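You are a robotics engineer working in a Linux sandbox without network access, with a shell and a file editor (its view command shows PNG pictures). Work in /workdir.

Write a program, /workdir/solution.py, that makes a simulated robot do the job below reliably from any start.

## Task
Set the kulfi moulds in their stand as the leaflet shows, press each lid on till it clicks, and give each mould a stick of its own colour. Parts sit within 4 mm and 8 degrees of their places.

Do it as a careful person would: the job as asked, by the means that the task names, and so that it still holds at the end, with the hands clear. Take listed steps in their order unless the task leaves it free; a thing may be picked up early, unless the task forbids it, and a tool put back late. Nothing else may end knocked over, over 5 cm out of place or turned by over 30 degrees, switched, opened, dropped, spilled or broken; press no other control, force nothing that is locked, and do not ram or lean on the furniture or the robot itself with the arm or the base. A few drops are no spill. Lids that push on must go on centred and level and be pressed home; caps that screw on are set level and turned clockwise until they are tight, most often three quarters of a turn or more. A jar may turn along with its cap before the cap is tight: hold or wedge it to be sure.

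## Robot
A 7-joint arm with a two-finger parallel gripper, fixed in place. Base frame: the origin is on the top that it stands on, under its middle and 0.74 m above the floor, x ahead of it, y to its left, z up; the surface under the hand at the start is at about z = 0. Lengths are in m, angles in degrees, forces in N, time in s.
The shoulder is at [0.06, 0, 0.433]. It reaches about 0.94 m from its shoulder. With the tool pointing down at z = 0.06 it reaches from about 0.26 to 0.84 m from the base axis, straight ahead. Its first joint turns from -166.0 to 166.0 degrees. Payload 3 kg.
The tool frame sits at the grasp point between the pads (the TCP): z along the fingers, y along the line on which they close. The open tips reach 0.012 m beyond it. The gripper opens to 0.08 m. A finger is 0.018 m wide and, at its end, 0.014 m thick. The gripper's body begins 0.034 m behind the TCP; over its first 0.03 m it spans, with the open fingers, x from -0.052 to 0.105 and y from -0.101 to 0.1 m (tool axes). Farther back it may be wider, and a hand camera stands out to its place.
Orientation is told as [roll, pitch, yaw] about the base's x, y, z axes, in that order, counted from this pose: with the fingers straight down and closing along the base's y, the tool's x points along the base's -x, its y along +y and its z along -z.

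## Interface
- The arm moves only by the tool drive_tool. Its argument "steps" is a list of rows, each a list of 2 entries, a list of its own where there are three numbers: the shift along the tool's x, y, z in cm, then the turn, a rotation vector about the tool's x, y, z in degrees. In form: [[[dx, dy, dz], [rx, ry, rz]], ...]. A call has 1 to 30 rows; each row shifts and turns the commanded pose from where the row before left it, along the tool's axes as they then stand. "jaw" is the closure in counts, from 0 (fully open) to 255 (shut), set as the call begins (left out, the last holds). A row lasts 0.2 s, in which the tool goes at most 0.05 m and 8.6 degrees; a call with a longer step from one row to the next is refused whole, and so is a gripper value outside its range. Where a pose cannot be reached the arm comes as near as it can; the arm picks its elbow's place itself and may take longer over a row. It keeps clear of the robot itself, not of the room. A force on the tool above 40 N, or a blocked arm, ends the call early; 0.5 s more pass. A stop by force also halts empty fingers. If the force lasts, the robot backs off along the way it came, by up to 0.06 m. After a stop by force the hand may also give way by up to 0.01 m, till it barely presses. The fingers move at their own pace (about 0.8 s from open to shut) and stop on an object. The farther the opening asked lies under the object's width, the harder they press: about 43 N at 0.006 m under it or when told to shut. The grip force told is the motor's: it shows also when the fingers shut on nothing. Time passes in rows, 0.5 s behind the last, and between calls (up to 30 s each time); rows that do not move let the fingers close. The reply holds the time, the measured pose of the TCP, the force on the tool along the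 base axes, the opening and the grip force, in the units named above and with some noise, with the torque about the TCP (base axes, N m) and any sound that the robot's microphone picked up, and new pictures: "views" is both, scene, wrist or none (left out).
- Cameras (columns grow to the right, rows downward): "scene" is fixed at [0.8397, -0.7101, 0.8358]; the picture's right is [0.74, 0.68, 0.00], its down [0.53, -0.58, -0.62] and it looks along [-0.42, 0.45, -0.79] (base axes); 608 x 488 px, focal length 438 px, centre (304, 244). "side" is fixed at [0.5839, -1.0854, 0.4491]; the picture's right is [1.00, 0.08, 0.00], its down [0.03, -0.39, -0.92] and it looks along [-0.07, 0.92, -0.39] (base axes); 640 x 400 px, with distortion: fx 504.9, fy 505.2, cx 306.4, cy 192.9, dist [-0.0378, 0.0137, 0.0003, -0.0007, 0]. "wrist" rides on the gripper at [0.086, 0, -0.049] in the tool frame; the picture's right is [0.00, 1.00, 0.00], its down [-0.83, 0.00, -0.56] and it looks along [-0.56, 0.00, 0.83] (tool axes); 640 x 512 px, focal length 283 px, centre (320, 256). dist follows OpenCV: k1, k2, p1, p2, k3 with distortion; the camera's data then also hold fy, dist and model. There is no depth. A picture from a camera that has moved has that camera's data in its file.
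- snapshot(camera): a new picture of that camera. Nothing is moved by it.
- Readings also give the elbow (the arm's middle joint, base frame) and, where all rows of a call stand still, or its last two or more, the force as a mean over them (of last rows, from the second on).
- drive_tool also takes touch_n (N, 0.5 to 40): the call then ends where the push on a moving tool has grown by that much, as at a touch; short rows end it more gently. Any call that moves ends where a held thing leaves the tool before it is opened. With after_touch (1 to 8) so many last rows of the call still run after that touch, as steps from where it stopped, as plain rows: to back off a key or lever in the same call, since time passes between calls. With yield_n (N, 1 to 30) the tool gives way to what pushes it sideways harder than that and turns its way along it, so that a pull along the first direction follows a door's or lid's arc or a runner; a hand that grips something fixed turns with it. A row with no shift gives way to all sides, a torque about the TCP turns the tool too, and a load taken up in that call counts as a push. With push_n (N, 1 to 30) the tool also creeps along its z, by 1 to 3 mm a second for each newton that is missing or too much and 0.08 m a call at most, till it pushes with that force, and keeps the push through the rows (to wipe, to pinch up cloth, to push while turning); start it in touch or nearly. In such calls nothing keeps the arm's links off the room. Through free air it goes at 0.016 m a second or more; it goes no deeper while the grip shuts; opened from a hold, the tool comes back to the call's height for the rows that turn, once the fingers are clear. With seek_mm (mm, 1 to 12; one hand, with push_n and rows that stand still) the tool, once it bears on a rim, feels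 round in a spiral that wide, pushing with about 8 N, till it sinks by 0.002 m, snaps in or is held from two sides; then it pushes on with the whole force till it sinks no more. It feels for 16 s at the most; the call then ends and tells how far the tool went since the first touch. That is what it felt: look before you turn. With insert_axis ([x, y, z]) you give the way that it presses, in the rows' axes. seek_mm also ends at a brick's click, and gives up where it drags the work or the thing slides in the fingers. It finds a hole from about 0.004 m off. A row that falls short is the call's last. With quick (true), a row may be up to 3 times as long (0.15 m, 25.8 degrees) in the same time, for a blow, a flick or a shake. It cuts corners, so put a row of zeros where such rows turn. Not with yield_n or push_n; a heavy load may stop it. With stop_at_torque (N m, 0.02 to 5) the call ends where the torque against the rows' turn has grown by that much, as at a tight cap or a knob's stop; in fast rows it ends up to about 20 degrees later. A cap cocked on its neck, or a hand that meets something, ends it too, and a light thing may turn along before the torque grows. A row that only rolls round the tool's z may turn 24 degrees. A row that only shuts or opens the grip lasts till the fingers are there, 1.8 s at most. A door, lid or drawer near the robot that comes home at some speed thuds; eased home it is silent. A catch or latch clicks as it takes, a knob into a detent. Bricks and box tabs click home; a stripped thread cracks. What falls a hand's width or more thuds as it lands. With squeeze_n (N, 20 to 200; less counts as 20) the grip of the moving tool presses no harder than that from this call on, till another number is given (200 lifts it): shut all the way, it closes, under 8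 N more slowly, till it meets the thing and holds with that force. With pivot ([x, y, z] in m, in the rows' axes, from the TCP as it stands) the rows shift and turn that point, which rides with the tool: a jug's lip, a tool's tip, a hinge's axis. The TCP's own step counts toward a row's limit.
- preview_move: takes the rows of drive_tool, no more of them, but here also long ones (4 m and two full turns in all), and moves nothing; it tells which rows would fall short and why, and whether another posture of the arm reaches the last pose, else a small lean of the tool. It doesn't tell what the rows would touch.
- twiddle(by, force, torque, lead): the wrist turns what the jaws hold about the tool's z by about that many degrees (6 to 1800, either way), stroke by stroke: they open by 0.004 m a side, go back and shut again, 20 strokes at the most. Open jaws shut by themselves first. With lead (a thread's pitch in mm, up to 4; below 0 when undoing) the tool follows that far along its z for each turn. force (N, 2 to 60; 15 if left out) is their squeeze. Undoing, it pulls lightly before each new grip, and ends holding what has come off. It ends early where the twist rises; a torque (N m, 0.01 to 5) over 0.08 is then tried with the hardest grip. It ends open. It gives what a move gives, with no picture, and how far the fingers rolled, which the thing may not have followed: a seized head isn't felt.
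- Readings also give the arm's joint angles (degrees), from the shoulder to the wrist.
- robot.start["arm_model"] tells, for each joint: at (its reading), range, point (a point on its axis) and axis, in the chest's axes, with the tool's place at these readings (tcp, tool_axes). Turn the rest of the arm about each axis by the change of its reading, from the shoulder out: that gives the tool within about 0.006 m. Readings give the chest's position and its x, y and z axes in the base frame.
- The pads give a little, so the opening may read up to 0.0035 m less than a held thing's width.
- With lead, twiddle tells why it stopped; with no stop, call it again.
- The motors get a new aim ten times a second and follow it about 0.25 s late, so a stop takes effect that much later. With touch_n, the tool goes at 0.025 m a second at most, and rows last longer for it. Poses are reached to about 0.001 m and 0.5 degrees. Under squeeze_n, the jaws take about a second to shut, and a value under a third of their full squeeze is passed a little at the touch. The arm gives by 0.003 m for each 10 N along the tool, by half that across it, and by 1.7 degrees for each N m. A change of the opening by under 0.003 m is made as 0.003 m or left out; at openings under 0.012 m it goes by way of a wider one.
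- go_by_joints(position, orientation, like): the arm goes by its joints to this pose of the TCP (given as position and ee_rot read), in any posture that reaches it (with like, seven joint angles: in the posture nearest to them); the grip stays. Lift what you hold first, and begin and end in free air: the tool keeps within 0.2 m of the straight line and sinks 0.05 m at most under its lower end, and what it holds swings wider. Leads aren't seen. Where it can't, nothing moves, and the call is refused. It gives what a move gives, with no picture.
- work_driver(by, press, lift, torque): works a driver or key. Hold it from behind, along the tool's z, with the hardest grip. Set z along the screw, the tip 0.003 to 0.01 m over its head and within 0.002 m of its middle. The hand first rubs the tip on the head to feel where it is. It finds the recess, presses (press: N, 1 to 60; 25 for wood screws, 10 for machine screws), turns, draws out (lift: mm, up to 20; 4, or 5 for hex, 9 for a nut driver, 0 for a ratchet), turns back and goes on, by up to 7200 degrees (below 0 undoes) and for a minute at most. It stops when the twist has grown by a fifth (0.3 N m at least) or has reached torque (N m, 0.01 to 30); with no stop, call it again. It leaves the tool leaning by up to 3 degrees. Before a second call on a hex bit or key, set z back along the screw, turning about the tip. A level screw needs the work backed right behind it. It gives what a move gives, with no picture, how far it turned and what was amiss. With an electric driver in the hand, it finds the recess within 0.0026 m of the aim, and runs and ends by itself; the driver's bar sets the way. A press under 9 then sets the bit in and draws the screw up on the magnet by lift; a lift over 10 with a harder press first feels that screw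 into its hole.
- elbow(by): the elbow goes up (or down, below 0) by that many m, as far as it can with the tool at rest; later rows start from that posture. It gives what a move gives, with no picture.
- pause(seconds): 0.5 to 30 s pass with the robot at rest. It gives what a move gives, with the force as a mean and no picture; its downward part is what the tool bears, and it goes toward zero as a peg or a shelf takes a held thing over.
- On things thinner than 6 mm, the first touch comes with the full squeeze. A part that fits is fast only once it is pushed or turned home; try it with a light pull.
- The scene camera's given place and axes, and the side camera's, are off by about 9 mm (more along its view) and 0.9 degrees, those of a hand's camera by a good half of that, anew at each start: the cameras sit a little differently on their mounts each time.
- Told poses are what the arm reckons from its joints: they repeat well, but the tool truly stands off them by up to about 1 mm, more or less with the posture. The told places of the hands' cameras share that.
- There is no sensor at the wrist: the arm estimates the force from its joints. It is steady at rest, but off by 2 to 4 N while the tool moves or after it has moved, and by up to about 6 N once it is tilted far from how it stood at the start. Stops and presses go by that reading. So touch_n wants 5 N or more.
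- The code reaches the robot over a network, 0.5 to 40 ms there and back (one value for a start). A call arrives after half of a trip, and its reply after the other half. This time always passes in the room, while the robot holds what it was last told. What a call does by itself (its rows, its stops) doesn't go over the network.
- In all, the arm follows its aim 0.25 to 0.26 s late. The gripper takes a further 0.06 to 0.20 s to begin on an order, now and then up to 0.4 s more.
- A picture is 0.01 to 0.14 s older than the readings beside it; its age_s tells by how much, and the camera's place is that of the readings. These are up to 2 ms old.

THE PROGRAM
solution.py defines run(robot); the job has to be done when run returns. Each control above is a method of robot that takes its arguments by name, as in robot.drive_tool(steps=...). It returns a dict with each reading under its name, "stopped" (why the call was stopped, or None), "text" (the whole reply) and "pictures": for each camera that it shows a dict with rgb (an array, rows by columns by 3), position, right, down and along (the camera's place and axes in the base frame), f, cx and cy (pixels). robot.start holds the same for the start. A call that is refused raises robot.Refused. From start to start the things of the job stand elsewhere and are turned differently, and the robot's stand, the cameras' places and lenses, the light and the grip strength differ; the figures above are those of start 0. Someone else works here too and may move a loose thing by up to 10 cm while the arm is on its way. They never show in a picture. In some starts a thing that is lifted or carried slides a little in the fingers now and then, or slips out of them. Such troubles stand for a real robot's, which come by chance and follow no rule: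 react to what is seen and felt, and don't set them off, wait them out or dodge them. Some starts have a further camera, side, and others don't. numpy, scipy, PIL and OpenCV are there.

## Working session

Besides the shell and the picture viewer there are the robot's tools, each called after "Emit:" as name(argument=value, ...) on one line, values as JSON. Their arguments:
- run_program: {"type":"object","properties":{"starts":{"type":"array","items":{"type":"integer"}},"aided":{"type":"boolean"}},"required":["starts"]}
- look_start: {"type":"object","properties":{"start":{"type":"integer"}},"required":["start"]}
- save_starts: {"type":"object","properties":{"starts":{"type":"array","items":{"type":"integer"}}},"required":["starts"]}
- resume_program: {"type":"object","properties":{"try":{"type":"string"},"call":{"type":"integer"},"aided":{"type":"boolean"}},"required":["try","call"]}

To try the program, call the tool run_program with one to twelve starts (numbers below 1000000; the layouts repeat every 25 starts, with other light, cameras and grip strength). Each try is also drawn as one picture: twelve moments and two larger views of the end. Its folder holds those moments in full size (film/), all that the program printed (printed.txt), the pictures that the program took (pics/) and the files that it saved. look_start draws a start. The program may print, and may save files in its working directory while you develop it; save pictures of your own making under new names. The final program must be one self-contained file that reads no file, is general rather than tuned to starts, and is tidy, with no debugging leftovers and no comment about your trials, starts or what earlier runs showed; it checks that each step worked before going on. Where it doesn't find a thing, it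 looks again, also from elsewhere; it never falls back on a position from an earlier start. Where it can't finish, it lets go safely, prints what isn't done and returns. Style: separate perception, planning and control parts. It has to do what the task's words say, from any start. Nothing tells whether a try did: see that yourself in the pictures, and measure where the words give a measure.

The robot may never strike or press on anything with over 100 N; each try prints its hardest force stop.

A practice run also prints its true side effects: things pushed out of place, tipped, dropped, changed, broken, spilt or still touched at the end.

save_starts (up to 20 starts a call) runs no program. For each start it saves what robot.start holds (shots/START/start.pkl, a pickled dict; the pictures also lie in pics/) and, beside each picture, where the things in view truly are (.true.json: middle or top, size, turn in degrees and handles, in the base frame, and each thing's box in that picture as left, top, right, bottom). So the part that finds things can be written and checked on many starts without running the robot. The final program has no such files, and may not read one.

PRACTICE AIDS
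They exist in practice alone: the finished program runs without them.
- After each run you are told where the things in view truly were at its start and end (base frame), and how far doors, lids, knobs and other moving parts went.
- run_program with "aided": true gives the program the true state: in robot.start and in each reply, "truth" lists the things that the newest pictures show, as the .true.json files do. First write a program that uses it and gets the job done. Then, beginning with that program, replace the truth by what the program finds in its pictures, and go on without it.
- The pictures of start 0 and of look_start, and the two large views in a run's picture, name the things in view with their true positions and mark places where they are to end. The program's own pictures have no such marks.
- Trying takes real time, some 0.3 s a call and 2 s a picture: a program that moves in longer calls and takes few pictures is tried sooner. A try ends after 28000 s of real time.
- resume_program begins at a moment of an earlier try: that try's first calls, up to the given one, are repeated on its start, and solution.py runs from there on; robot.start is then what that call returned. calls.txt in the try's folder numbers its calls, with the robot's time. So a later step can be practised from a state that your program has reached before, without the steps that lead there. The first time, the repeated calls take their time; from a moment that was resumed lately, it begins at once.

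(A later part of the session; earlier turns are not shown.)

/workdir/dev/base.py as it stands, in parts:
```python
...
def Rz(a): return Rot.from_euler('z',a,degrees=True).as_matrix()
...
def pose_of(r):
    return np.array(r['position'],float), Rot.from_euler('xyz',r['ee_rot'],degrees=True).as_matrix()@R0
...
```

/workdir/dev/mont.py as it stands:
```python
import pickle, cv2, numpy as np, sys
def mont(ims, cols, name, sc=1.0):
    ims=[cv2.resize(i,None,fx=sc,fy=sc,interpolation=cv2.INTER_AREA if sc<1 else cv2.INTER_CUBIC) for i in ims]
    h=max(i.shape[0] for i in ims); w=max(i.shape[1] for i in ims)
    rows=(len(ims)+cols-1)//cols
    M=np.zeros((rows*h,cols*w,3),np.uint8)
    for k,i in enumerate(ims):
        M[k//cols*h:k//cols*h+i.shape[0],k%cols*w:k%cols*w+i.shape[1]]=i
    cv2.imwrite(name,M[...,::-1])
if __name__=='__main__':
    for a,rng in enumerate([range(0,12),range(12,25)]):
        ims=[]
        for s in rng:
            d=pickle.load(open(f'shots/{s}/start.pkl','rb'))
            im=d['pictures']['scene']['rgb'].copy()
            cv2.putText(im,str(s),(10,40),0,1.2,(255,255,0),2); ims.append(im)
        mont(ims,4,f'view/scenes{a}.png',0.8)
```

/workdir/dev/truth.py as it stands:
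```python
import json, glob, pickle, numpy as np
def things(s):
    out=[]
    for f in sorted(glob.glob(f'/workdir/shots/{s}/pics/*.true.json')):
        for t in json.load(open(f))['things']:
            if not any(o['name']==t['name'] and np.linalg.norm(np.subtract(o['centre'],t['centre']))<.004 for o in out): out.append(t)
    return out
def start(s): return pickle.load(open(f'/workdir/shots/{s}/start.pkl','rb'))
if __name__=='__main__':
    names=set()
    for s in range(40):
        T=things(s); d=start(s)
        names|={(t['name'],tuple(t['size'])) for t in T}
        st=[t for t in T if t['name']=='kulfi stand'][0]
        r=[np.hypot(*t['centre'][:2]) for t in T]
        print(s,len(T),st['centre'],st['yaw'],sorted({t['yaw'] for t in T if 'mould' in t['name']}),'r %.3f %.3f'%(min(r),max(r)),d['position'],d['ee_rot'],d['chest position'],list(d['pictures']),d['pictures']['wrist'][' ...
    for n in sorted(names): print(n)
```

View /workdir/view/a.png

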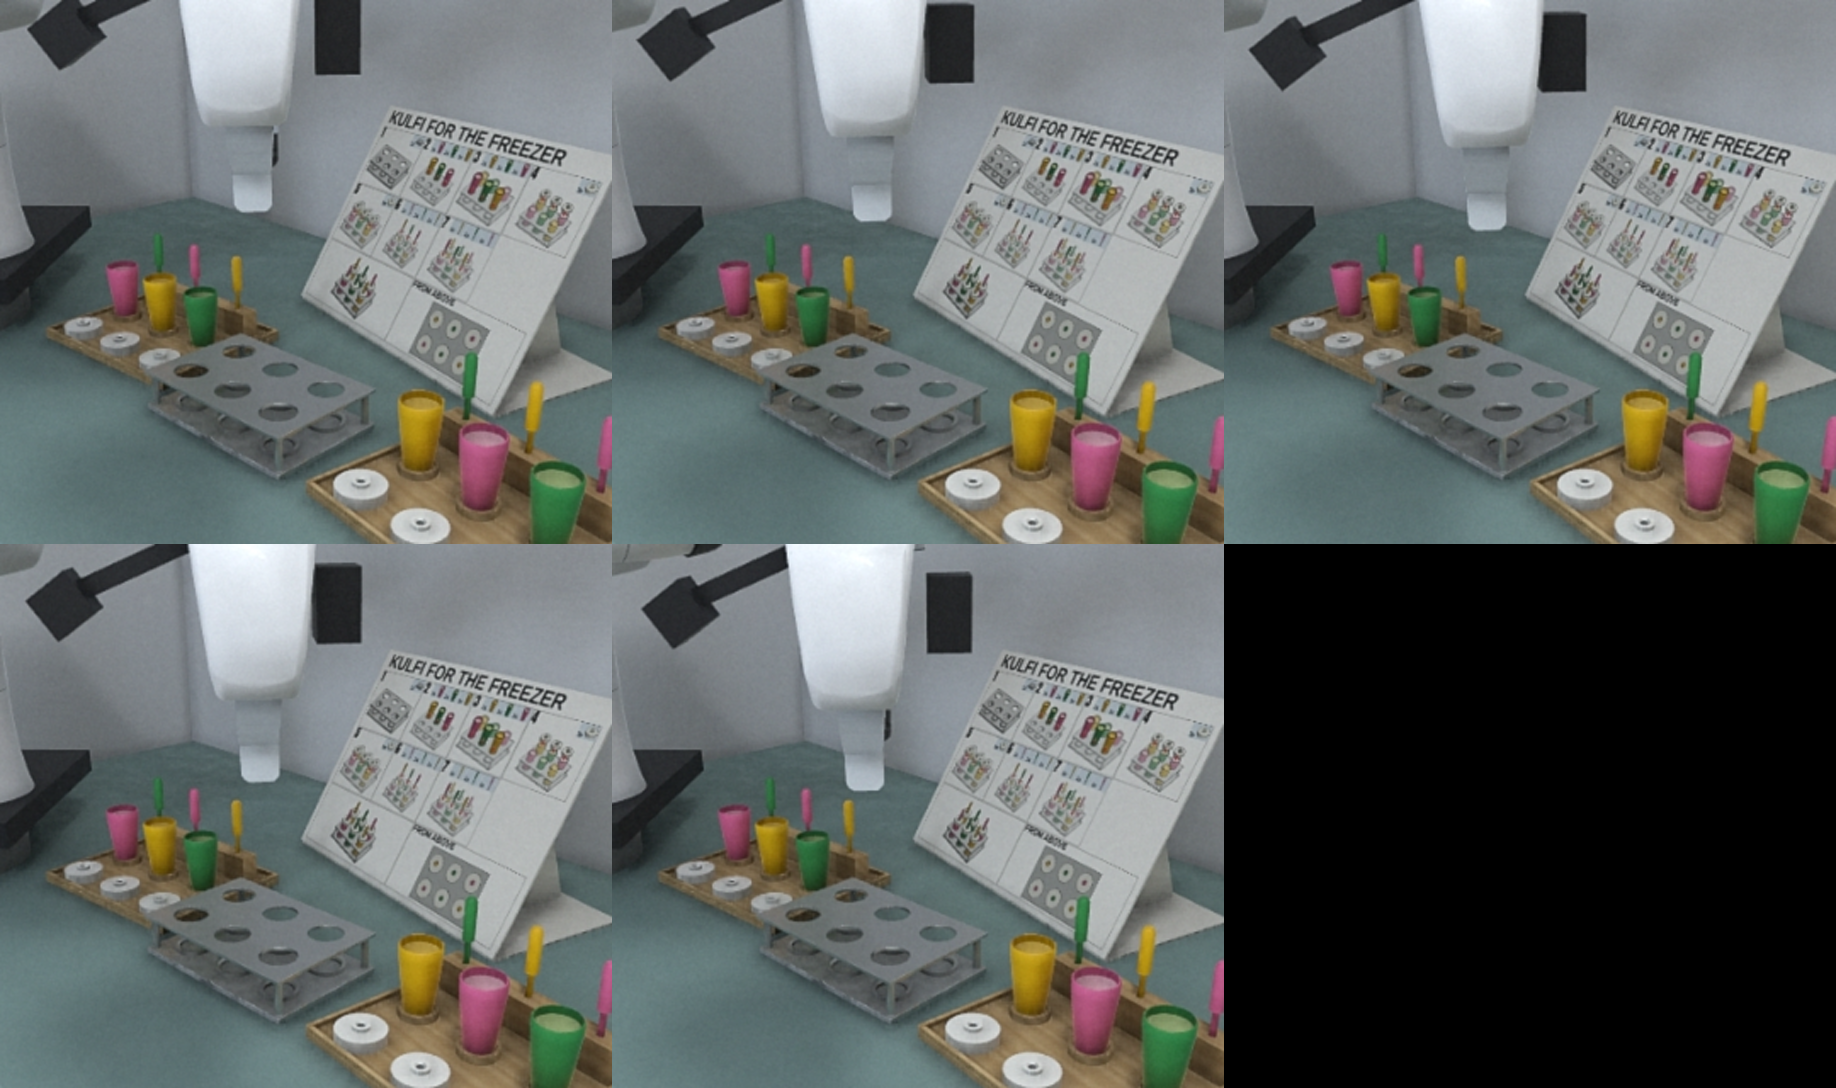

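View /workdir/view/b.png

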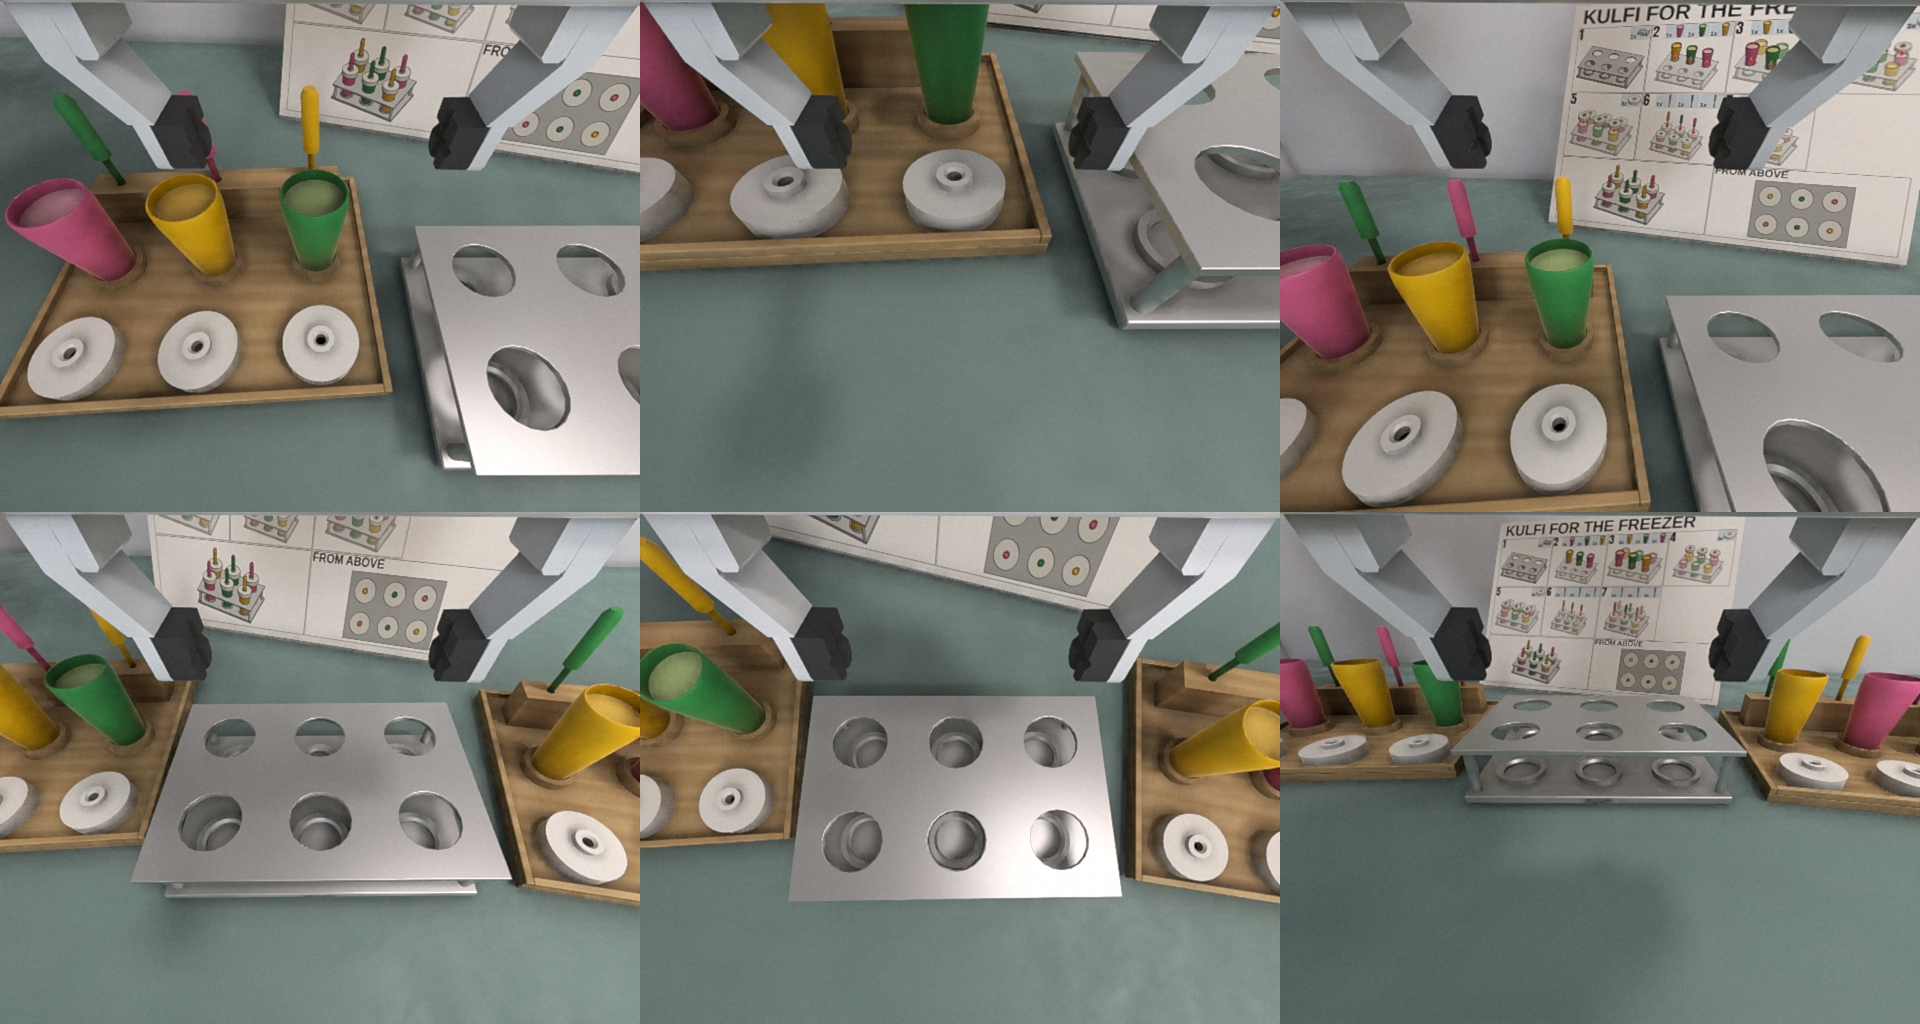

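```bash
cd /workdir; python3 - <<'E'
import sys,pickle; sys.path.insert(0,'/workdir/dev')
from mont import mont
from base import *
from truth import *
np.set_printoptions(precision=4,suppress=True)
for s in range(0,6):
    d=start(s); p,R=pose_of(d); w=d['pictures']['wrist']
    print(R.T@(w['position']-p),R.T@w['along'],R.T@w['right'],w['f'],w['cx'],w['cy'],'dist' in w)
o=pickle.load(open(f'/workdir/runs/005_start0/out.pkl','rb'))
W=[r['pictures']['wrist']['rgb'][::-1,::-1] for r in o[5:] if r['pictures']]
def up(im,x0,y0,w,h,k): return cv2.resize(im[y0:y0+h,x0:x0+w],None,fx=k,fy=k,interpolation=cv2.INTER_CUBIC)
ims=[up(W[1],230,90,200,170,3),up(W[2],220,370,160,136,3.75),up(W[2],200,165,200,170,3),up(W[4],220,280,200,170,3),up(W[0],230,70,160,136,3.75),up(W[6],330,160,200,170,3)]
mont(ims,3,'/workdir/view/a.png',1)
E
```

```text
[ 0.0858 -0.0011 -0.049 ] [-0.5627 -0.0006  0.8267] [0.0004 1.     0.0009] 283.1 320.0 256.0 False
[ 0.0865  0.0012 -0.0491] [-0.5626 -0.0003  0.8268] [-0.0003  1.      0.0003] 283.1 320.0 256.0 False
[ 0.0857 -0.0009 -0.049 ] [-0.5632  0.      0.8263] [-0.0013  1.     -0.0008] 283.1 320.0 256.0 False
[ 0.0848 -0.001  -0.0492] [-0.5628 -0.      0.8265] [0.0013 1.     0.0009] 283.1 320.0 256.0 False
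[ 0.0868 -0.0015 -0.049 ] [-0.5629  0.0011  0.8265] [ 0.0012  1.     -0.0004] 283.1 320.0 256.0 False
[ 0.0847  0.0013 -0.0491] [-0.5632  0.0017  0.8263] [ 0.0014  1.     -0.0011] 283.1 320.0 256.0 False
```

View /workdir/view/a.png

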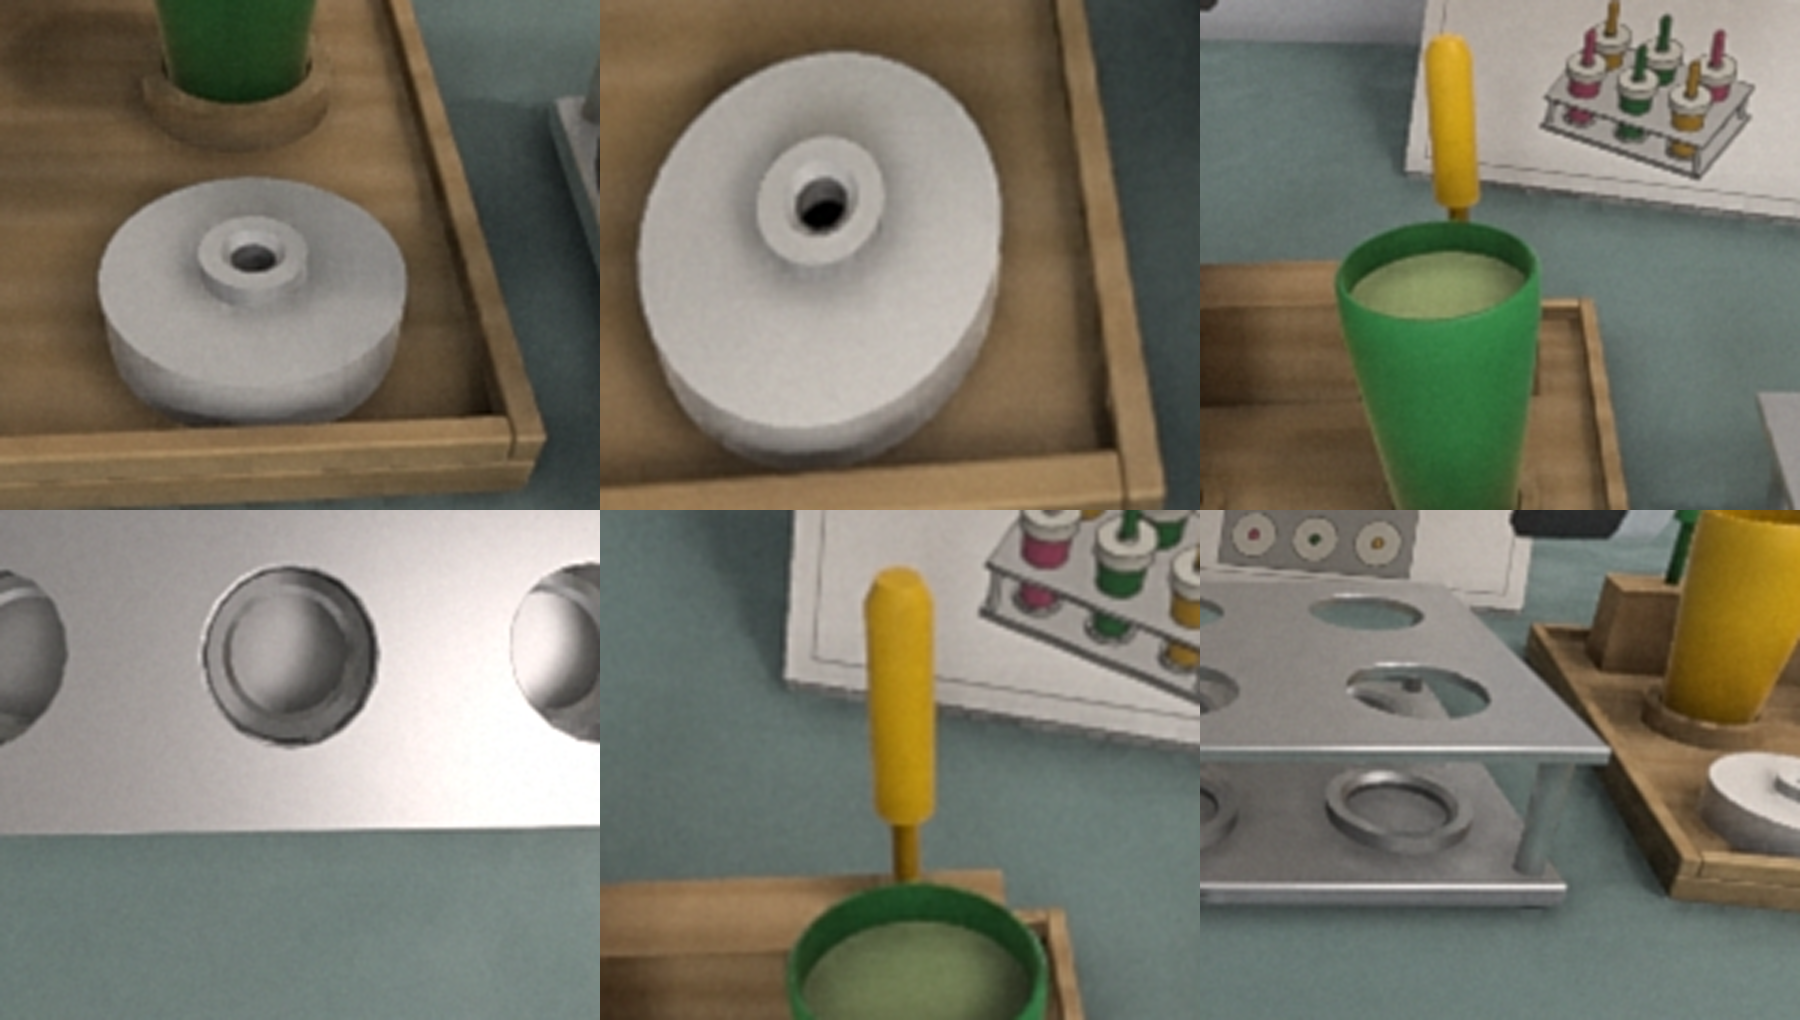

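```bash
cd /workdir; python3 - <<'E'
import sys,pickle; sys.path.insert(0,'/workdir/dev')
from base import *
np.set_printoptions(precision=4,suppress=True)
for f in ('005_start0','004_start1'):
  o=pickle.load(open(f'/workdir/runs/{f}/out.pkl','rb'))
  for d in o:
    if 'position' in d and d.get('pictures'):
        p,R=pose_of(d); w=d['pictures']['wrist']
        print(p,d['ee_rot'],R.T@(w['position']-p),R.T@w['along'],R.T@w['right'],w['age_s'],d['force'],d['stopped'])
o=pickle.load(open(f'/workdir/runs/005_start0/out.pkl','rb'))
print(o[0].keys()); print(o[5]['text'])
E
cut -c1-150 runs/005_start0/calls.txt | head -8
```

```text
[ 0.3608 -0.1471  0.1495] [0.3, 0.1, 49.1] [ 0.0866 -0.0008 -0.0491] [-0.5615 -0.0004  0.8275] [0.0006 1.0001 0.0008] 0.045 [-1.1, -0.9, -0.4] None
[ 0.3307 -0.186   0.0596] [-0.3, -0.3, 48.9] [ 0.087  -0.0008 -0.0492] [-0.5617 -0.001   0.8273] [-0.0008  1.      0.0008] 0.053 [-0.2, -0.9, -0.2] None
[ 0.3713 -0.1677  0.1603] [0.3, -24.8, 49.1] [ 0.0866 -0.0008 -0.0493] [-0.5619 -0.0011  0.8273] [-0.0001  1.      0.0012] 0.039 [-1.5, 1.6, -0.6] None
[ 0.4605 -0.2947  0.1587] [0.5, -0.3, 49.0] [ 0.087  -0.0007 -0.0492] [-0.5623  0.      0.8269] [-0.0001  1.0001 -0.0003] 0.039 [-1.8, -0.1, 0.0] None
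[ 0.494  -0.2567  0.161 ] [-0.8, 20.3, 48.4] [ 0.087  -0.001  -0.0489] [-0.5624 -0.0003  0.8269] [0.0005 1.     0.0006] 0.054 [-1.0, -2.0, -0.7] None
[ 0.3759 -0.3921  0.1695] [0.5, -20.3, 48.9] [ 0.0868 -0.0008 -0.0493] [-0.5614 -0.0009  0.8275] [0.    1.    0.001] 0.043 [0.4, 1.3, -0.3] None
[ 0.3757 -0.3908  0.1283] [-0.2, -25.8, 49.1] [ 0.0867 -0.0012 -0.0493] [-0.5614 -0.0006  0.8275] [0.0007 1.     0.0013] 0.032 [-1.2, 0.9, 1.0] None
[ 0.3762 -0.393   0.2505] [-0.1, -0.3, 48.9] [ 0.087  -0.0011 -0.0491] [-0.5616 -0.0002  0.8274] [0.     1.     0.0002] 0.056 [0.0, 0.1, -0.7] None
[0.5061 0.2342 0.3205] [-0.2, 0.0, -46.0] [ 0.0871  0.0004 -0.0493] [-0.5631  0.0006  0.8265] [ 0.0002  1.     -0.0006] 0.023 [-0.5, 1.7, 1.8] None
[0.5747 0.1627 0.3245] [0.7, -26.1, -46.2] [ 0.0871  0.0003 -0.0496] [-0.562  -0.0008  0.8271] [-0.0006  1.      0.0005] 0.05 [-0.2, 2.6, -0.7] None
[0.6661 0.1829 0.2967] [-0.6, -40.0, -46.0] [ 0.0866  0.0004 -0.05  ] [-0.5625 -0.0005  0.8268] [-0.0004  1.      0.0003] 0.034 [-1.2, 2.6, 0.1] None
[0.5514 0.0725 0.2976] [0.1, -39.9, -45.7] [ 0.087   0.0006 -0.0504] [-0.5631 -0.0009  0.8264] [-0.0004  1.      0.0009] 0.022 [1.7, 3.9, 1.4] None
[0.6471 0.2036 0.224 ] [-0.1, -31.2, -46.1] [ 0.087   0.0002 -0.0498] [-0.5626  0.0012  0.8267] [ 0.0003  1.     -0.0012] 0.02 [-0.4, 2.5, -0.1] None
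[0.53   0.0927 0.2217] [0.2, -31.3, -46.0] [ 0.0868  0.001  -0.05  ] [-0.5624 -0.0009  0.8268] [-0.0005  1.      0.0007] 0.019 [-0.2, 1.5, -0.2] None
dict_keys(['stopped', 'text', 'taken', 'pictures'])
time_s: 15.6
position: [0.3608, -0.1471, 0.1495]
ee_rot: [0.3, 0.1, 49.1]
force: [-1.1, -0.9, -0.4]
ft_torque: [0.05, -0.1, -0.07]
width: 0.0799
grasp_force: 0.0
joint angles: [-114.2, -45.8, 109.0, 157.6, 85.3, 42.9, -131.0]
elbow: [0.2319, 0.1921, 0.6341]
joints allow a turn about the tool's z of: [250.0, -80.0]
chest position: [-0.0001, 0.0, 0.433]
chest axes: [[1.0, -0.0001, 0.0], [0.0001, 1.0, 0.0], [0.0, 0.0, 1.0]]
1 1.3 s drive_tool
2 4.0 s drive_tool
3 4.9 s drive_tool
4 4.9 s snapshot
5 5.6 s drive_tool
6 5.6 s snapshot
7 6.3 s drive_tool
8 6.4 s snapshot
```

```bash
cd /workdir; cat > dev/meas.py <<'E'
import sys,pickle; sys.path.insert(0,'/workdir/dev')
from base import *; from mont import mont
from scipy.optimize import least_squares
from scipy.ndimage import map_coordinates
np.set_printoptions(precision=4,suppress=True,linewidth=150)
MC=np.array([[0,1,0],[-.8269,0,-.5623],[-.5623,0,.8269]]).T; MC=Rot.from_matrix(MC).as_matrix()
MP=np.array([.0858,0,-.049])
class View:
    def __init__(s,d):
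        w=d['pictures']['wrist']; s.rgb=w['rgb']; s.im=cv2.GaussianBlur(s.rgb.astype(np.float32),(0,0),.6)
        Rc=Rot.from_matrix(np.array([w['right'],w['down'],w['along']]).T).as_matrix()
        s.Rt=Rc@MC.T; s.pt=np.array(d['position']); s.f=w['f']
    def cam(s,m): return s.pt+s.Rt@(MP+m[:3]), s.Rt@MC@Rot.from_rotvec(m[3:6]).as_matrix()
    def proj(s,P,m):
        p,R=s.cam(m); q=(P-p)@R; return q[...,:2]/q[...,2:]*s.f+[319.5,255.5]
    def back(s,uv,z,m):
        p,R=s.cam(m); uv=np.array(uv,float); d=np.c_[(uv-[319.5,255.5])/s.f,np.ones(len(uv))]@R.T
        return p+d*((z-p[2])/d[:,2])[:,None]
o=pickle.load(open(f'/workdir/runs/005_start0/out.pkl','rb'))
V=[View(d) for d in o[5:] if d['pictures']]+[View(pickle.load(open(f'/workdir/runs/004_start0/out.pkl','rb'))[0])]
th=np.linspace(0,2*np.pi,60,endpoint=False)
def circ(c,r): return np.array(c)+r*np.c_[np.cos(th),np.sin(th),0*th]
def line(a,b): return np.array(a)+np.linspace(.03,.97,30)[:,None]*(np.array(b)-a)
names='mx my mz rx ry rz sx sy syaw px py rh sz L W t0x t0y t0a t1x t1y t1a pitch dl rl zl rm zm'.split()
x0=dict(zip(names,[0]*6+[.474,-.279,-41,.066,.066,.0185,.048,.21,.14,.3233,-.066,-38,.689,-.444,-50,.078,.0705,.0245,.020,.021,.083]))
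def model(x):
    g=dict(zip(names,x)); C=[]
    Rs=Rz(g['syaw']); c=np.array([g['sx'],g['sy'],g['sz']])
    for i in(-1,0,1):
        for j in(-.5,.5): C.append(('hole',circ(c+Rs@[i*g['px'],j*g['py'],0],g['rh'])))
    K=[c+Rs@[a*g['L']/2,b*g['W']/2,0] for a,b in((-1,-1),(1,-1),(1,1),(-1,1))]
    for k in range(4): C.append(('edge',line(K[k],K[(k+1)%4])))
    for t in '01':
        Rt=Rz(g[f't{t}a']); c=np.array([g[f't{t}x'],g[f't{t}y'],0])
        for i in(-1,0,1):
            C.append(('rim',circ(c+Rt@[i*g['pitch'],0,g['zm']],g['rm'])))
            C.append(('lid',circ(c+Rt@[i*g['pitch'],-g['dl'],g['zl']],g['rl'])))
    return C
def search(v,uv,rng):
    t=np.gradient(uv,axis=0); n=np.c_[t[:,1],-t[:,0]]; n/=np.linalg.norm(n,axis=1)[:,None]
    s=np.arange(-rng-1,rng+1.01,.25); P=uv[:,None]+s[None,:,None]*n[:,None]
    pr=np.stack([map_coordinates(v.im[...,k],[P[...,1],P[...,0]],order=3,prefilter=False) for k in range(3)],-1)
    g=np.linalg.norm(np.gradient(pr,axis=1),axis=2)*4; w=g*np.exp(-.5*(s/rng)**2); w[:,:4]=0; w[:,-4:]=0
    k=w.argmax(1); i=np.arange(len(k))
    for _ in range(4): k=np.clip(k+(g[i,k+1]>g[i,k])*1-(g[i,k-1]>g[i,k])*1,1,len(s)-2)
    a,b,c=g[i,k-1],g[i,k],g[i,k+1]; d=s[k]+.25*np.clip(.5*(a-c)/np.minimum(a-2*b+c,-1e-6),-1,1)
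    ok=(b>4)&(uv[:,0]>5)&(uv[:,0]<635)&(uv[:,1]>5)&(uv[:,1]<500)&~((uv[:,1]>335)&(abs(uv[:,0]-320)>100))
    return uv+d[:,None]*n,n,ok
def fit(x,free,rng,views):
    C=model(x); obs=[]
    for v in views:
        E=[search(v,v.proj(P,x[:6]),rng) for k,P in C]
        e,n,ok=[np.concatenate(z) for z in zip(*E)]
        P=np.concatenate([P for k,P in C]); p,R=v.cam(x[:6]); ok&=(P-p)@R[:,2]>.03
        obs.append((e,n,ok))
    idx=[names.index(n) for n in free]; sc=np.array([1. if n[-1]=='a' or n=='syaw' else .001 for n in free])
    def res(d):
        y=x.copy(); y[idx]+=d*sc; P=np.concatenate([P for k,P in model(y)])
        return np.concatenate([(((v.proj(P,y[:6])-e)*n).sum(1))[ok] for v,(e,n,ok) in zip(views,obs)])
    r=least_squares(res,np.zeros(len(idx)),loss='cauchy',f_scale=max(.4,rng/4)); y=x.copy(); y[idx]+=r.x*sc
    print(rng,np.median(abs(r.fun))); return y
if __name__=='__main__':
    x=np.array([x0[n] for n in names],float)
    for rng in (8,6,4): x=fit(x,names[:6]+['px','py','rh'],rng,[V[7],V[8]])
    for rng in (8,6,4,3): x=fit(x,names[:6]+['px','py','rh','dl'],rng,V)
    for rng in (3,2,2,1.5): x=fit(x,names,rng,V)
    print({n:round(float(a),5) for n,a in zip(names,x)}); np.save('/workdir/dev/x0.npy',x)
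    ims=[]
    for v in (V[0],V[2],V[4],V[8]):
        im=cv2.resize(v.rgb,None,fx=1.5,fy=1.5,interpolation=cv2.INTER_CUBIC)
        for k,P in model(x):
            for u in v.proj(P,x[:6]):
                if abs(u).max()<2000: cv2.circle(im,tuple(np.round((u+.5)*1.5-.5).astype(int)),1,(255,0,0),-1)
        ims.append(im[::-1,::-1][150:])
    mont(ims,2,'/workdir/view/a.png')
E
python3 dev/meas.py
```

```text
8 0.5038265122774714
6 0.49447738482852793
4 0.4699507815732692
8 0.47114322490517224
6 0.45926043218427137
4 0.4452941786371425
3 0.43512622148148555
3 0.3067540694240176
2 0.28641438604931246
2 0.2849480916076119
1.5 0.2821372435045453
{'mx': 0.00087, 'my': 0.01236, 'mz': -0.00266, 'rx': -0.00124, 'ry': -0.00527, 'rz': -0.00264, 'sx': 0.46455, 'sy': -0.27163, 'syaw': -40.69837, 'px': 0.06785, 'py': 0.06801, 'rh': 0.01913, 'sz': 0.04756, 'L': 0.20953, 'W': 0.13989, 't0x': 0.31447, 't0y': -0.05855, 't0a': -37.67847, 't1x': 0.67948, 't1y': -0.43542, 't1a': -50.08786, 'pitch': 0.07787, 'dl': 0.07023, 'rl': 0.0246, 'zl': 0.01989, 'rm': 0.01961, 'zm': 0.0825}
```

View /workdir/view/a.png

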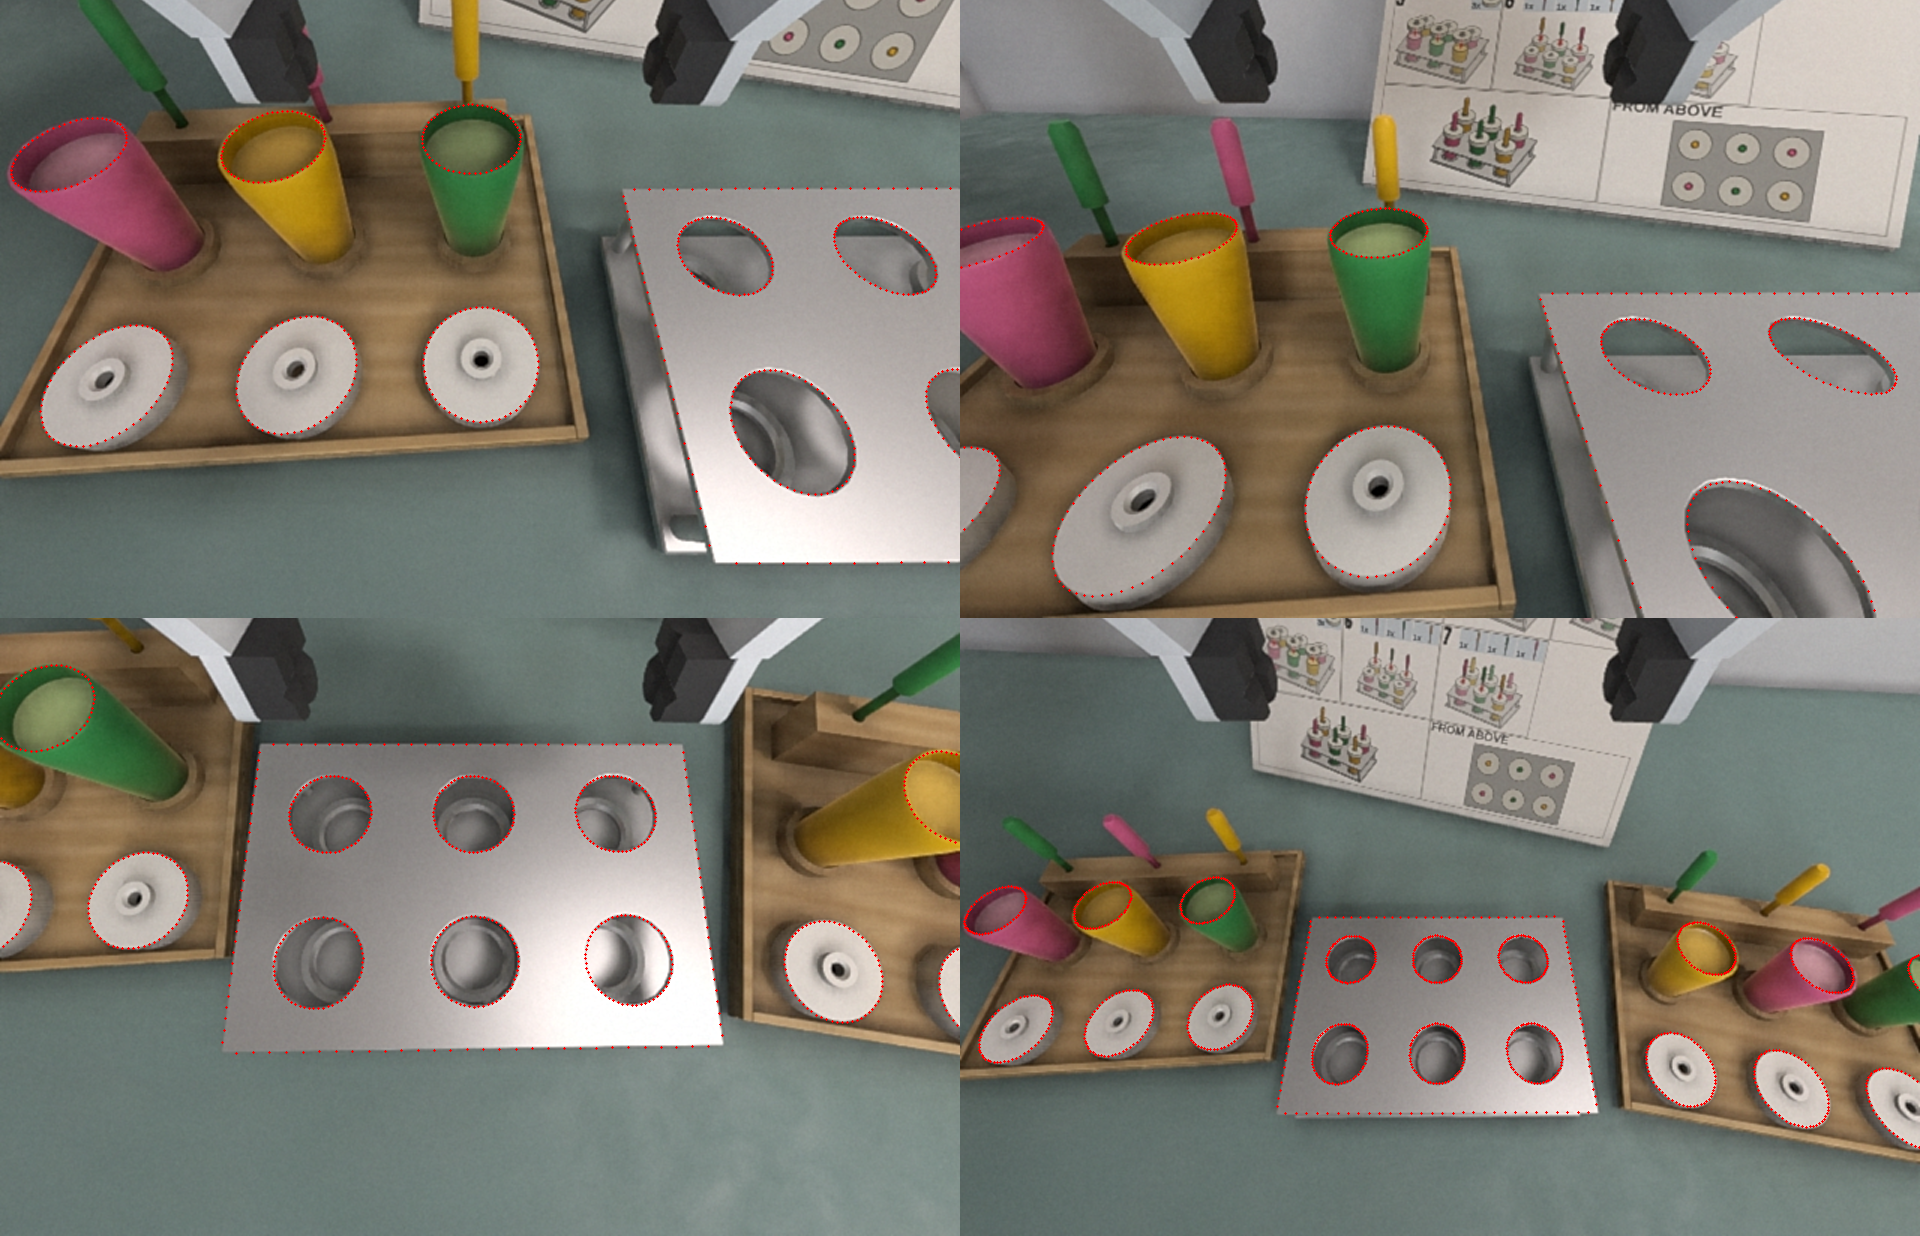

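```bash
cd /workdir; cat > dev/meas2.py <<'E'
from meas import *
x=np.load('/workdir/dev/x0.npy'); g=dict(zip(names,x)); m=x[:6]
def disp(X,Y): return np.array([639-((X+.5)/1.5-.5),511-((Y+150.5)/1.5-.5)])
def tri(obs):
    A=np.zeros((3,3));b=np.zeros(3)
    for v,uv in obs:
        p,R=v.cam(m); d=R@np.r_[(uv-[319.5,255.5])/v.f,1]; d/=np.linalg.norm(d); M=np.eye(3)-np.outer(d,d); A+=M;b+=M@p
    return np.linalg.solve(A,b)
Rt=Rz(g['t0a']); ct=np.array([g['t0x'],g['t0y'],0]); Rs=Rz(g['syaw']); cs=np.array([g['sx'],g['sy'],0])
T=lambda P: (P-ct)@Rt
def box(x0,x1,y0,y1,z): 
    K=[(x0,y0,z),(x1,y0,z),(x1,y1,z),(x0,y1,z)]; return [ct+line(K[k],K[(k+1)%4])@Rt.T for k in range(4)]
if __name__=='__main__':
  for z in(.014,.016,.018): print(z,T(V[0].back([disp(587,427),disp(530,116),disp(573,422)],z,m)))
  print('corner',T(tri([(V[0],disp(530,116)),(V[2],disp(1456-960,249)),(V[8],disp(1304-960,851-618))])))
  print('bar',T(tri([(V[0],disp(505,100)),(V[2],disp(1431-960,229)),(V[8],disp(1272-960,852-618))])))
  print('bar',T(tri([(V[0],disp(139,139)),(V[8],disp(1040-960,881-618))])))
  print('stick foot',T(tri([(V[0],disp(182,125)),(V[2],disp(1112-960,244)),(V[8],disp(1067-960,869-618))])))
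  print('stick shoulder',T(tri([(V[0],disp(155,84)),(V[2],disp(1097-960,203)),(V[8],disp(1052-960,856-618))])))
  # side-on rectification in the plane of the mould row, the stick row and the lid row
  ims=[]
  for v,y,x0,z1 in((V[2],.062,.078,.125),(V[0],.062,.078,.125),(V[2],0,.078,.125),(V[6],0,.078,.125),(V[1],-.0702,.078,.125)):
    xs=x0+np.arange(-.035,.035,.0002); zs=np.arange(z1,0,-.0002); X,Z=np.meshgrid(xs,zs)
    uv=v.proj(ct+np.stack([X,X*0+y,Z],-1)@Rt.T,m).astype(np.float32)
    im=cv2.remap(v.rgb,uv[...,0],uv[...,1],cv2.INTER_CUBIC)
    for z in np.arange(0,z1,.01): r=int(round((z1-z)/.0002)); cv2.line(im,(0,r),(350,r),(0,0,255),1) if 0 else None; im[r-1:r,::6]=(0,255,255); cv2.putText(im,'%d'%round(z*1000),(2,r-2),0,.4,(0,255,255))
    for a in range(25,350,50): im[::6,a]=(0,255,255)
    ims.append(im)
  mont(ims,5,'/workdir/view/a.png')
E
cd dev; python3 meas2.py
```

```text
0.014 [[ 0.1197 -0.0982  0.014 ]
 [ 0.1197  0.0906  0.014 ]
 [ 0.1143 -0.096   0.014 ]]
0.016 [[ 0.1192 -0.0985  0.016 ]
 [ 0.1192  0.0882  0.016 ]
 [ 0.1139 -0.0963  0.016 ]]
0.018 [[ 0.1187 -0.0988  0.018 ]
 [ 0.1187  0.0859  0.018 ]
 [ 0.1135 -0.0967  0.018 ]]
corner [0.1204 0.0931 0.011 ]
bar [0.1011 0.0723 0.0406]
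bar [-0.0934  0.0465  0.0465]
stick foot [-0.0777  0.0599  0.0435]
stick shoulder [-0.0718  0.0559  0.071 ]
```

View /workdir/view/a.png

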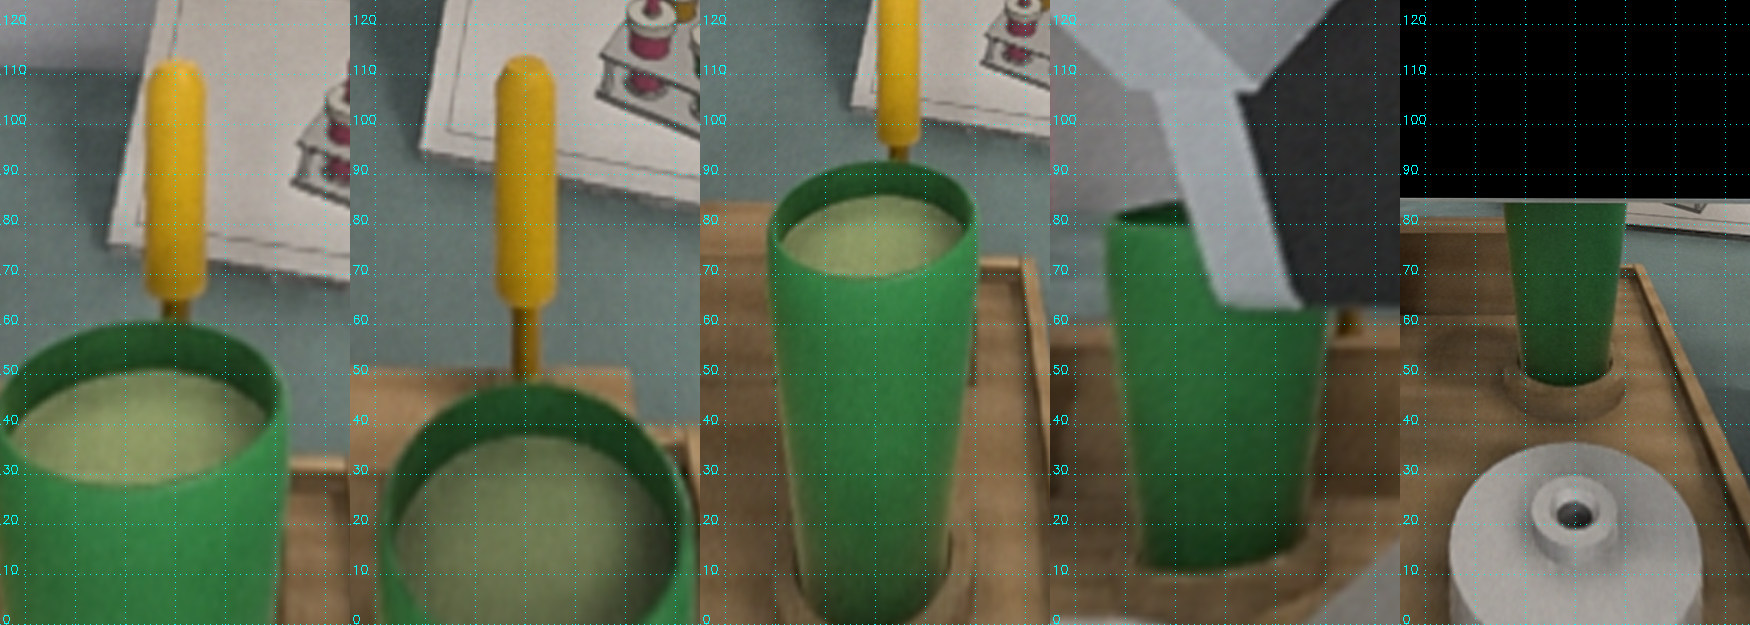

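```bash
cd /workdir/dev; cat >> truth.py <<'E'
def full(s):
    "all 19 things: dict kind -> list of (colour, xy); the unlisted lids follow from their tray"
    T=things(s); out={'mould':[], 'stick':[], 'lid':[]}
    for t in T:
        n=t['name'].split()
        if n[-1]=='stand': out['stand']=(np.array(t['centre'][:2]),t['yaw'])
        elif n[-1]=='lid': pass
        else: out[n[-1]].append((n[0],np.array(t['centre'][:2]),t['yaw']))
    for c,p,y in out['mould']:
        a=np.radians(y); out['lid'].append(('white',p+.07*np.array([np.sin(a),-np.cos(a)]),y))
    return out
E
python3 - <<'E'
from truth import *
np.set_printoptions(precision=3,suppress=True,linewidth=160)
S=np.array([.06,0,.433])
def ext(r,z,t):
    t=np.radians(t); return np.hypot(r-.207*np.sin(t)-.088*np.cos(t), z+.207*np.cos(t)-.088*np.sin(t)-.433)
def mint(r,z,mg):
    for t in range(0,60):
        if ext(r,z,t)<.7194-mg: return t
    return -1
for s in range(25):
    F=full(s); line=f'{s:2d} '
    for k,z in(('mould',.075),('lid',.025),('stick',.10)):
        L=sorted(F[k],key=lambda e:np.linalg.norm(e[1]-S[:2]))
        r=[np.linalg.norm(e[1]-S[:2]) for e in L]
        d=L[-1][1]-S[:2]; off=(np.degrees(np.arctan2(d[1],d[0]))-L[-1][2]+90)%180-90
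        line+=f'| {k} near {r[0]:.3f} far {r[-2]:.3f} {r[-1]:.3f} tilt {mint(r[-2],z,.005):2d} {mint(r[-1],z,.005):2d} off {off:3.0f} '
    print(line)
E
```

```text
 0 | mould near 0.203 far 0.770 0.846 tilt  0 23 off  13 | lid near 0.175 far 0.755 0.832 tilt  0 25 off   9 | stick near 0.242 far 0.788 0.862 tilt  0 28 off  17 
 1 | mould near 0.241 far 0.756 0.833 tilt  0 17 off  -9 | lid near 0.194 far 0.747 0.825 tilt  0 20 off  -4 | stick near 0.291 far 0.770 0.846 tilt  0 20 off -13 
 2 | mould near 0.253 far 0.759 0.833 tilt  0 17 off -16 | lid near 0.203 far 0.740 0.816 tilt  0 16 off -12 | stick near 0.303 far 0.780 0.854 tilt  0 23 off -20 
 3 | mould near 0.232 far 0.777 0.854 tilt  0 27 off   9 | lid near 0.179 far 0.768 0.846 tilt  0 39 off   4 | stick near 0.285 far 0.790 0.865 tilt  0 30 off  13 
 4 | mould near 0.212 far 0.773 0.841 tilt  0 20 off  28 | lid near 0.164 far 0.740 0.810 tilt  0 14 off  24 | stick near 0.263 far 0.807 0.872 tilt  5 35 off  32 
 5 | mould near 0.232 far 0.743 0.818 tilt  0 11 off -12 | lid near 0.170 far 0.729 0.806 tilt  0 12 off  -8 | stick near 0.289 far 0.759 0.834 tilt  0 15 off -17 
 6 | mould near 0.248 far 0.758 0.833 tilt  0 17 off -14 | lid near 0.196 far 0.742 0.818 tilt  0 17 off -10 | stick near 0.300 far 0.777 0.851 tilt  0 22 off -19 
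 7 | mould near 0.210 far 0.768 0.838 tilt  0 19 off  24 | lid near 0.163 far 0.739 0.811 tilt  0 14 off  20 | stick near 0.261 far 0.797 0.865 tilt  2 30 off  28 
 8 | mould near 0.230 far 0.764 0.842 tilt  0 21 off   2 | lid near 0.174 far 0.764 0.842 tilt  0 32 off  -2 | stick near 0.286 far 0.770 0.846 tilt  0 20 off   6 
 9 | mould near 0.258 far 0.769 0.844 tilt  0 22 off  13 | lid near 0.206 far 0.754 0.831 tilt  0 24 off   8 | stick near 0.310 far 0.786 0.860 tilt  0 27 off  17 
10 | mould near 0.254 far 0.764 0.837 tilt  0 19 off -18 | lid near 0.202 far 0.742 0.818 tilt  0 17 off -14 | stick near 0.305 far 0.787 0.859 tilt  0 26 off -22 
11 | mould near 0.246 far 0.761 0.837 tilt  0 19 off -16 | lid near 0.182 far 0.744 0.821 tilt  0 18 off -11 | stick near 0.304 far 0.781 0.855 tilt  0 24 off -20 
12 | mould near 0.230 far 0.748 0.823 tilt  0 13 off  17 | lid near 0.170 far 0.729 0.805 tilt  0 11 off  13 | stick near 0.287 far 0.772 0.843 tilt  0 18 off  21 
13 | mould near 0.191 far 0.777 0.849 tilt  0 25 off  22 | lid near 0.149 far 0.752 0.826 tilt  0 21 off  17 | stick near 0.239 far 0.804 0.874 tilt  5 37 off  26 
14 | mould near 0.214 far 0.774 0.847 tilt  0 23 off  20 | lid near 0.157 far 0.751 0.826 tilt  0 21 off  15 | stick near 0.269 far 0.799 0.870 tilt  3 33 off  24 
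15 | mould near 0.237 far 0.754 0.825 tilt  0 14 off -22 | lid near 0.185 far 0.727 0.801 tilt  0 10 off -18 | stick near 0.289 far 0.781 0.851 tilt  0 22 off -26 
16 | mould near 0.223 far 0.735 0.810 tilt  0  8 off  15 | lid near 0.160 far 0.718 0.795 tilt  0  8 off  10 | stick near 0.283 far 0.756 0.828 tilt  0 13 off  19 
17 | mould near 0.205 far 0.694 0.768 tilt  0  0 off -18 | lid near 0.136 far 0.673 0.749 tilt  0  0 off -13 | stick near 0.265 far 0.717 0.789 tilt  0  0 off -22 
18 | mould near 0.222 far 0.775 0.850 tilt  0 25 off -15 | lid near 0.172 far 0.758 0.834 tilt  0 26 off -11 | stick near 0.273 far 0.795 0.868 tilt  2 32 off -19 
19 | mould near 0.216 far 0.758 0.836 tilt  0 18 off   4 | lid near 0.160 far 0.756 0.834 tilt  0 26 off  -1 | stick near 0.272 far 0.767 0.843 tilt  0 18 off   8 
20 | mould near 0.231 far 0.748 0.822 tilt  0 12 off  16 | lid near 0.170 far 0.730 0.805 tilt  0 12 off  11 | stick near 0.289 far 0.770 0.841 tilt  0 18 off  20 
21 | mould near 0.239 far 0.767 0.843 tilt  0 21 off  14 | lid near 0.185 far 0.751 0.828 tilt  0 22 off  10 | stick near 0.293 far 0.786 0.860 tilt  0 27 off  18 
22 | mould near 0.223 far 0.752 0.830 tilt  0 16 off   4 | lid near 0.162 far 0.750 0.828 tilt  0 22 off  -1 | stick near 0.282 far 0.760 0.836 tilt  0 16 off   8 
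23 | mould near 0.246 far 0.762 0.833 tilt  0 17 off -24 | lid near 0.186 far 0.734 0.807 tilt  0 12 off -19 | stick near 0.301 far 0.792 0.860 tilt  1 27 off -28 
24 | mould near 0.226 far 0.762 0.836 tilt  0 18 off  16 | lid near 0.168 far 0.745 0.820 tilt  0 18 off  11 | stick near 0.283 far 0.783 0.856 tilt  0 24 off  20 
```

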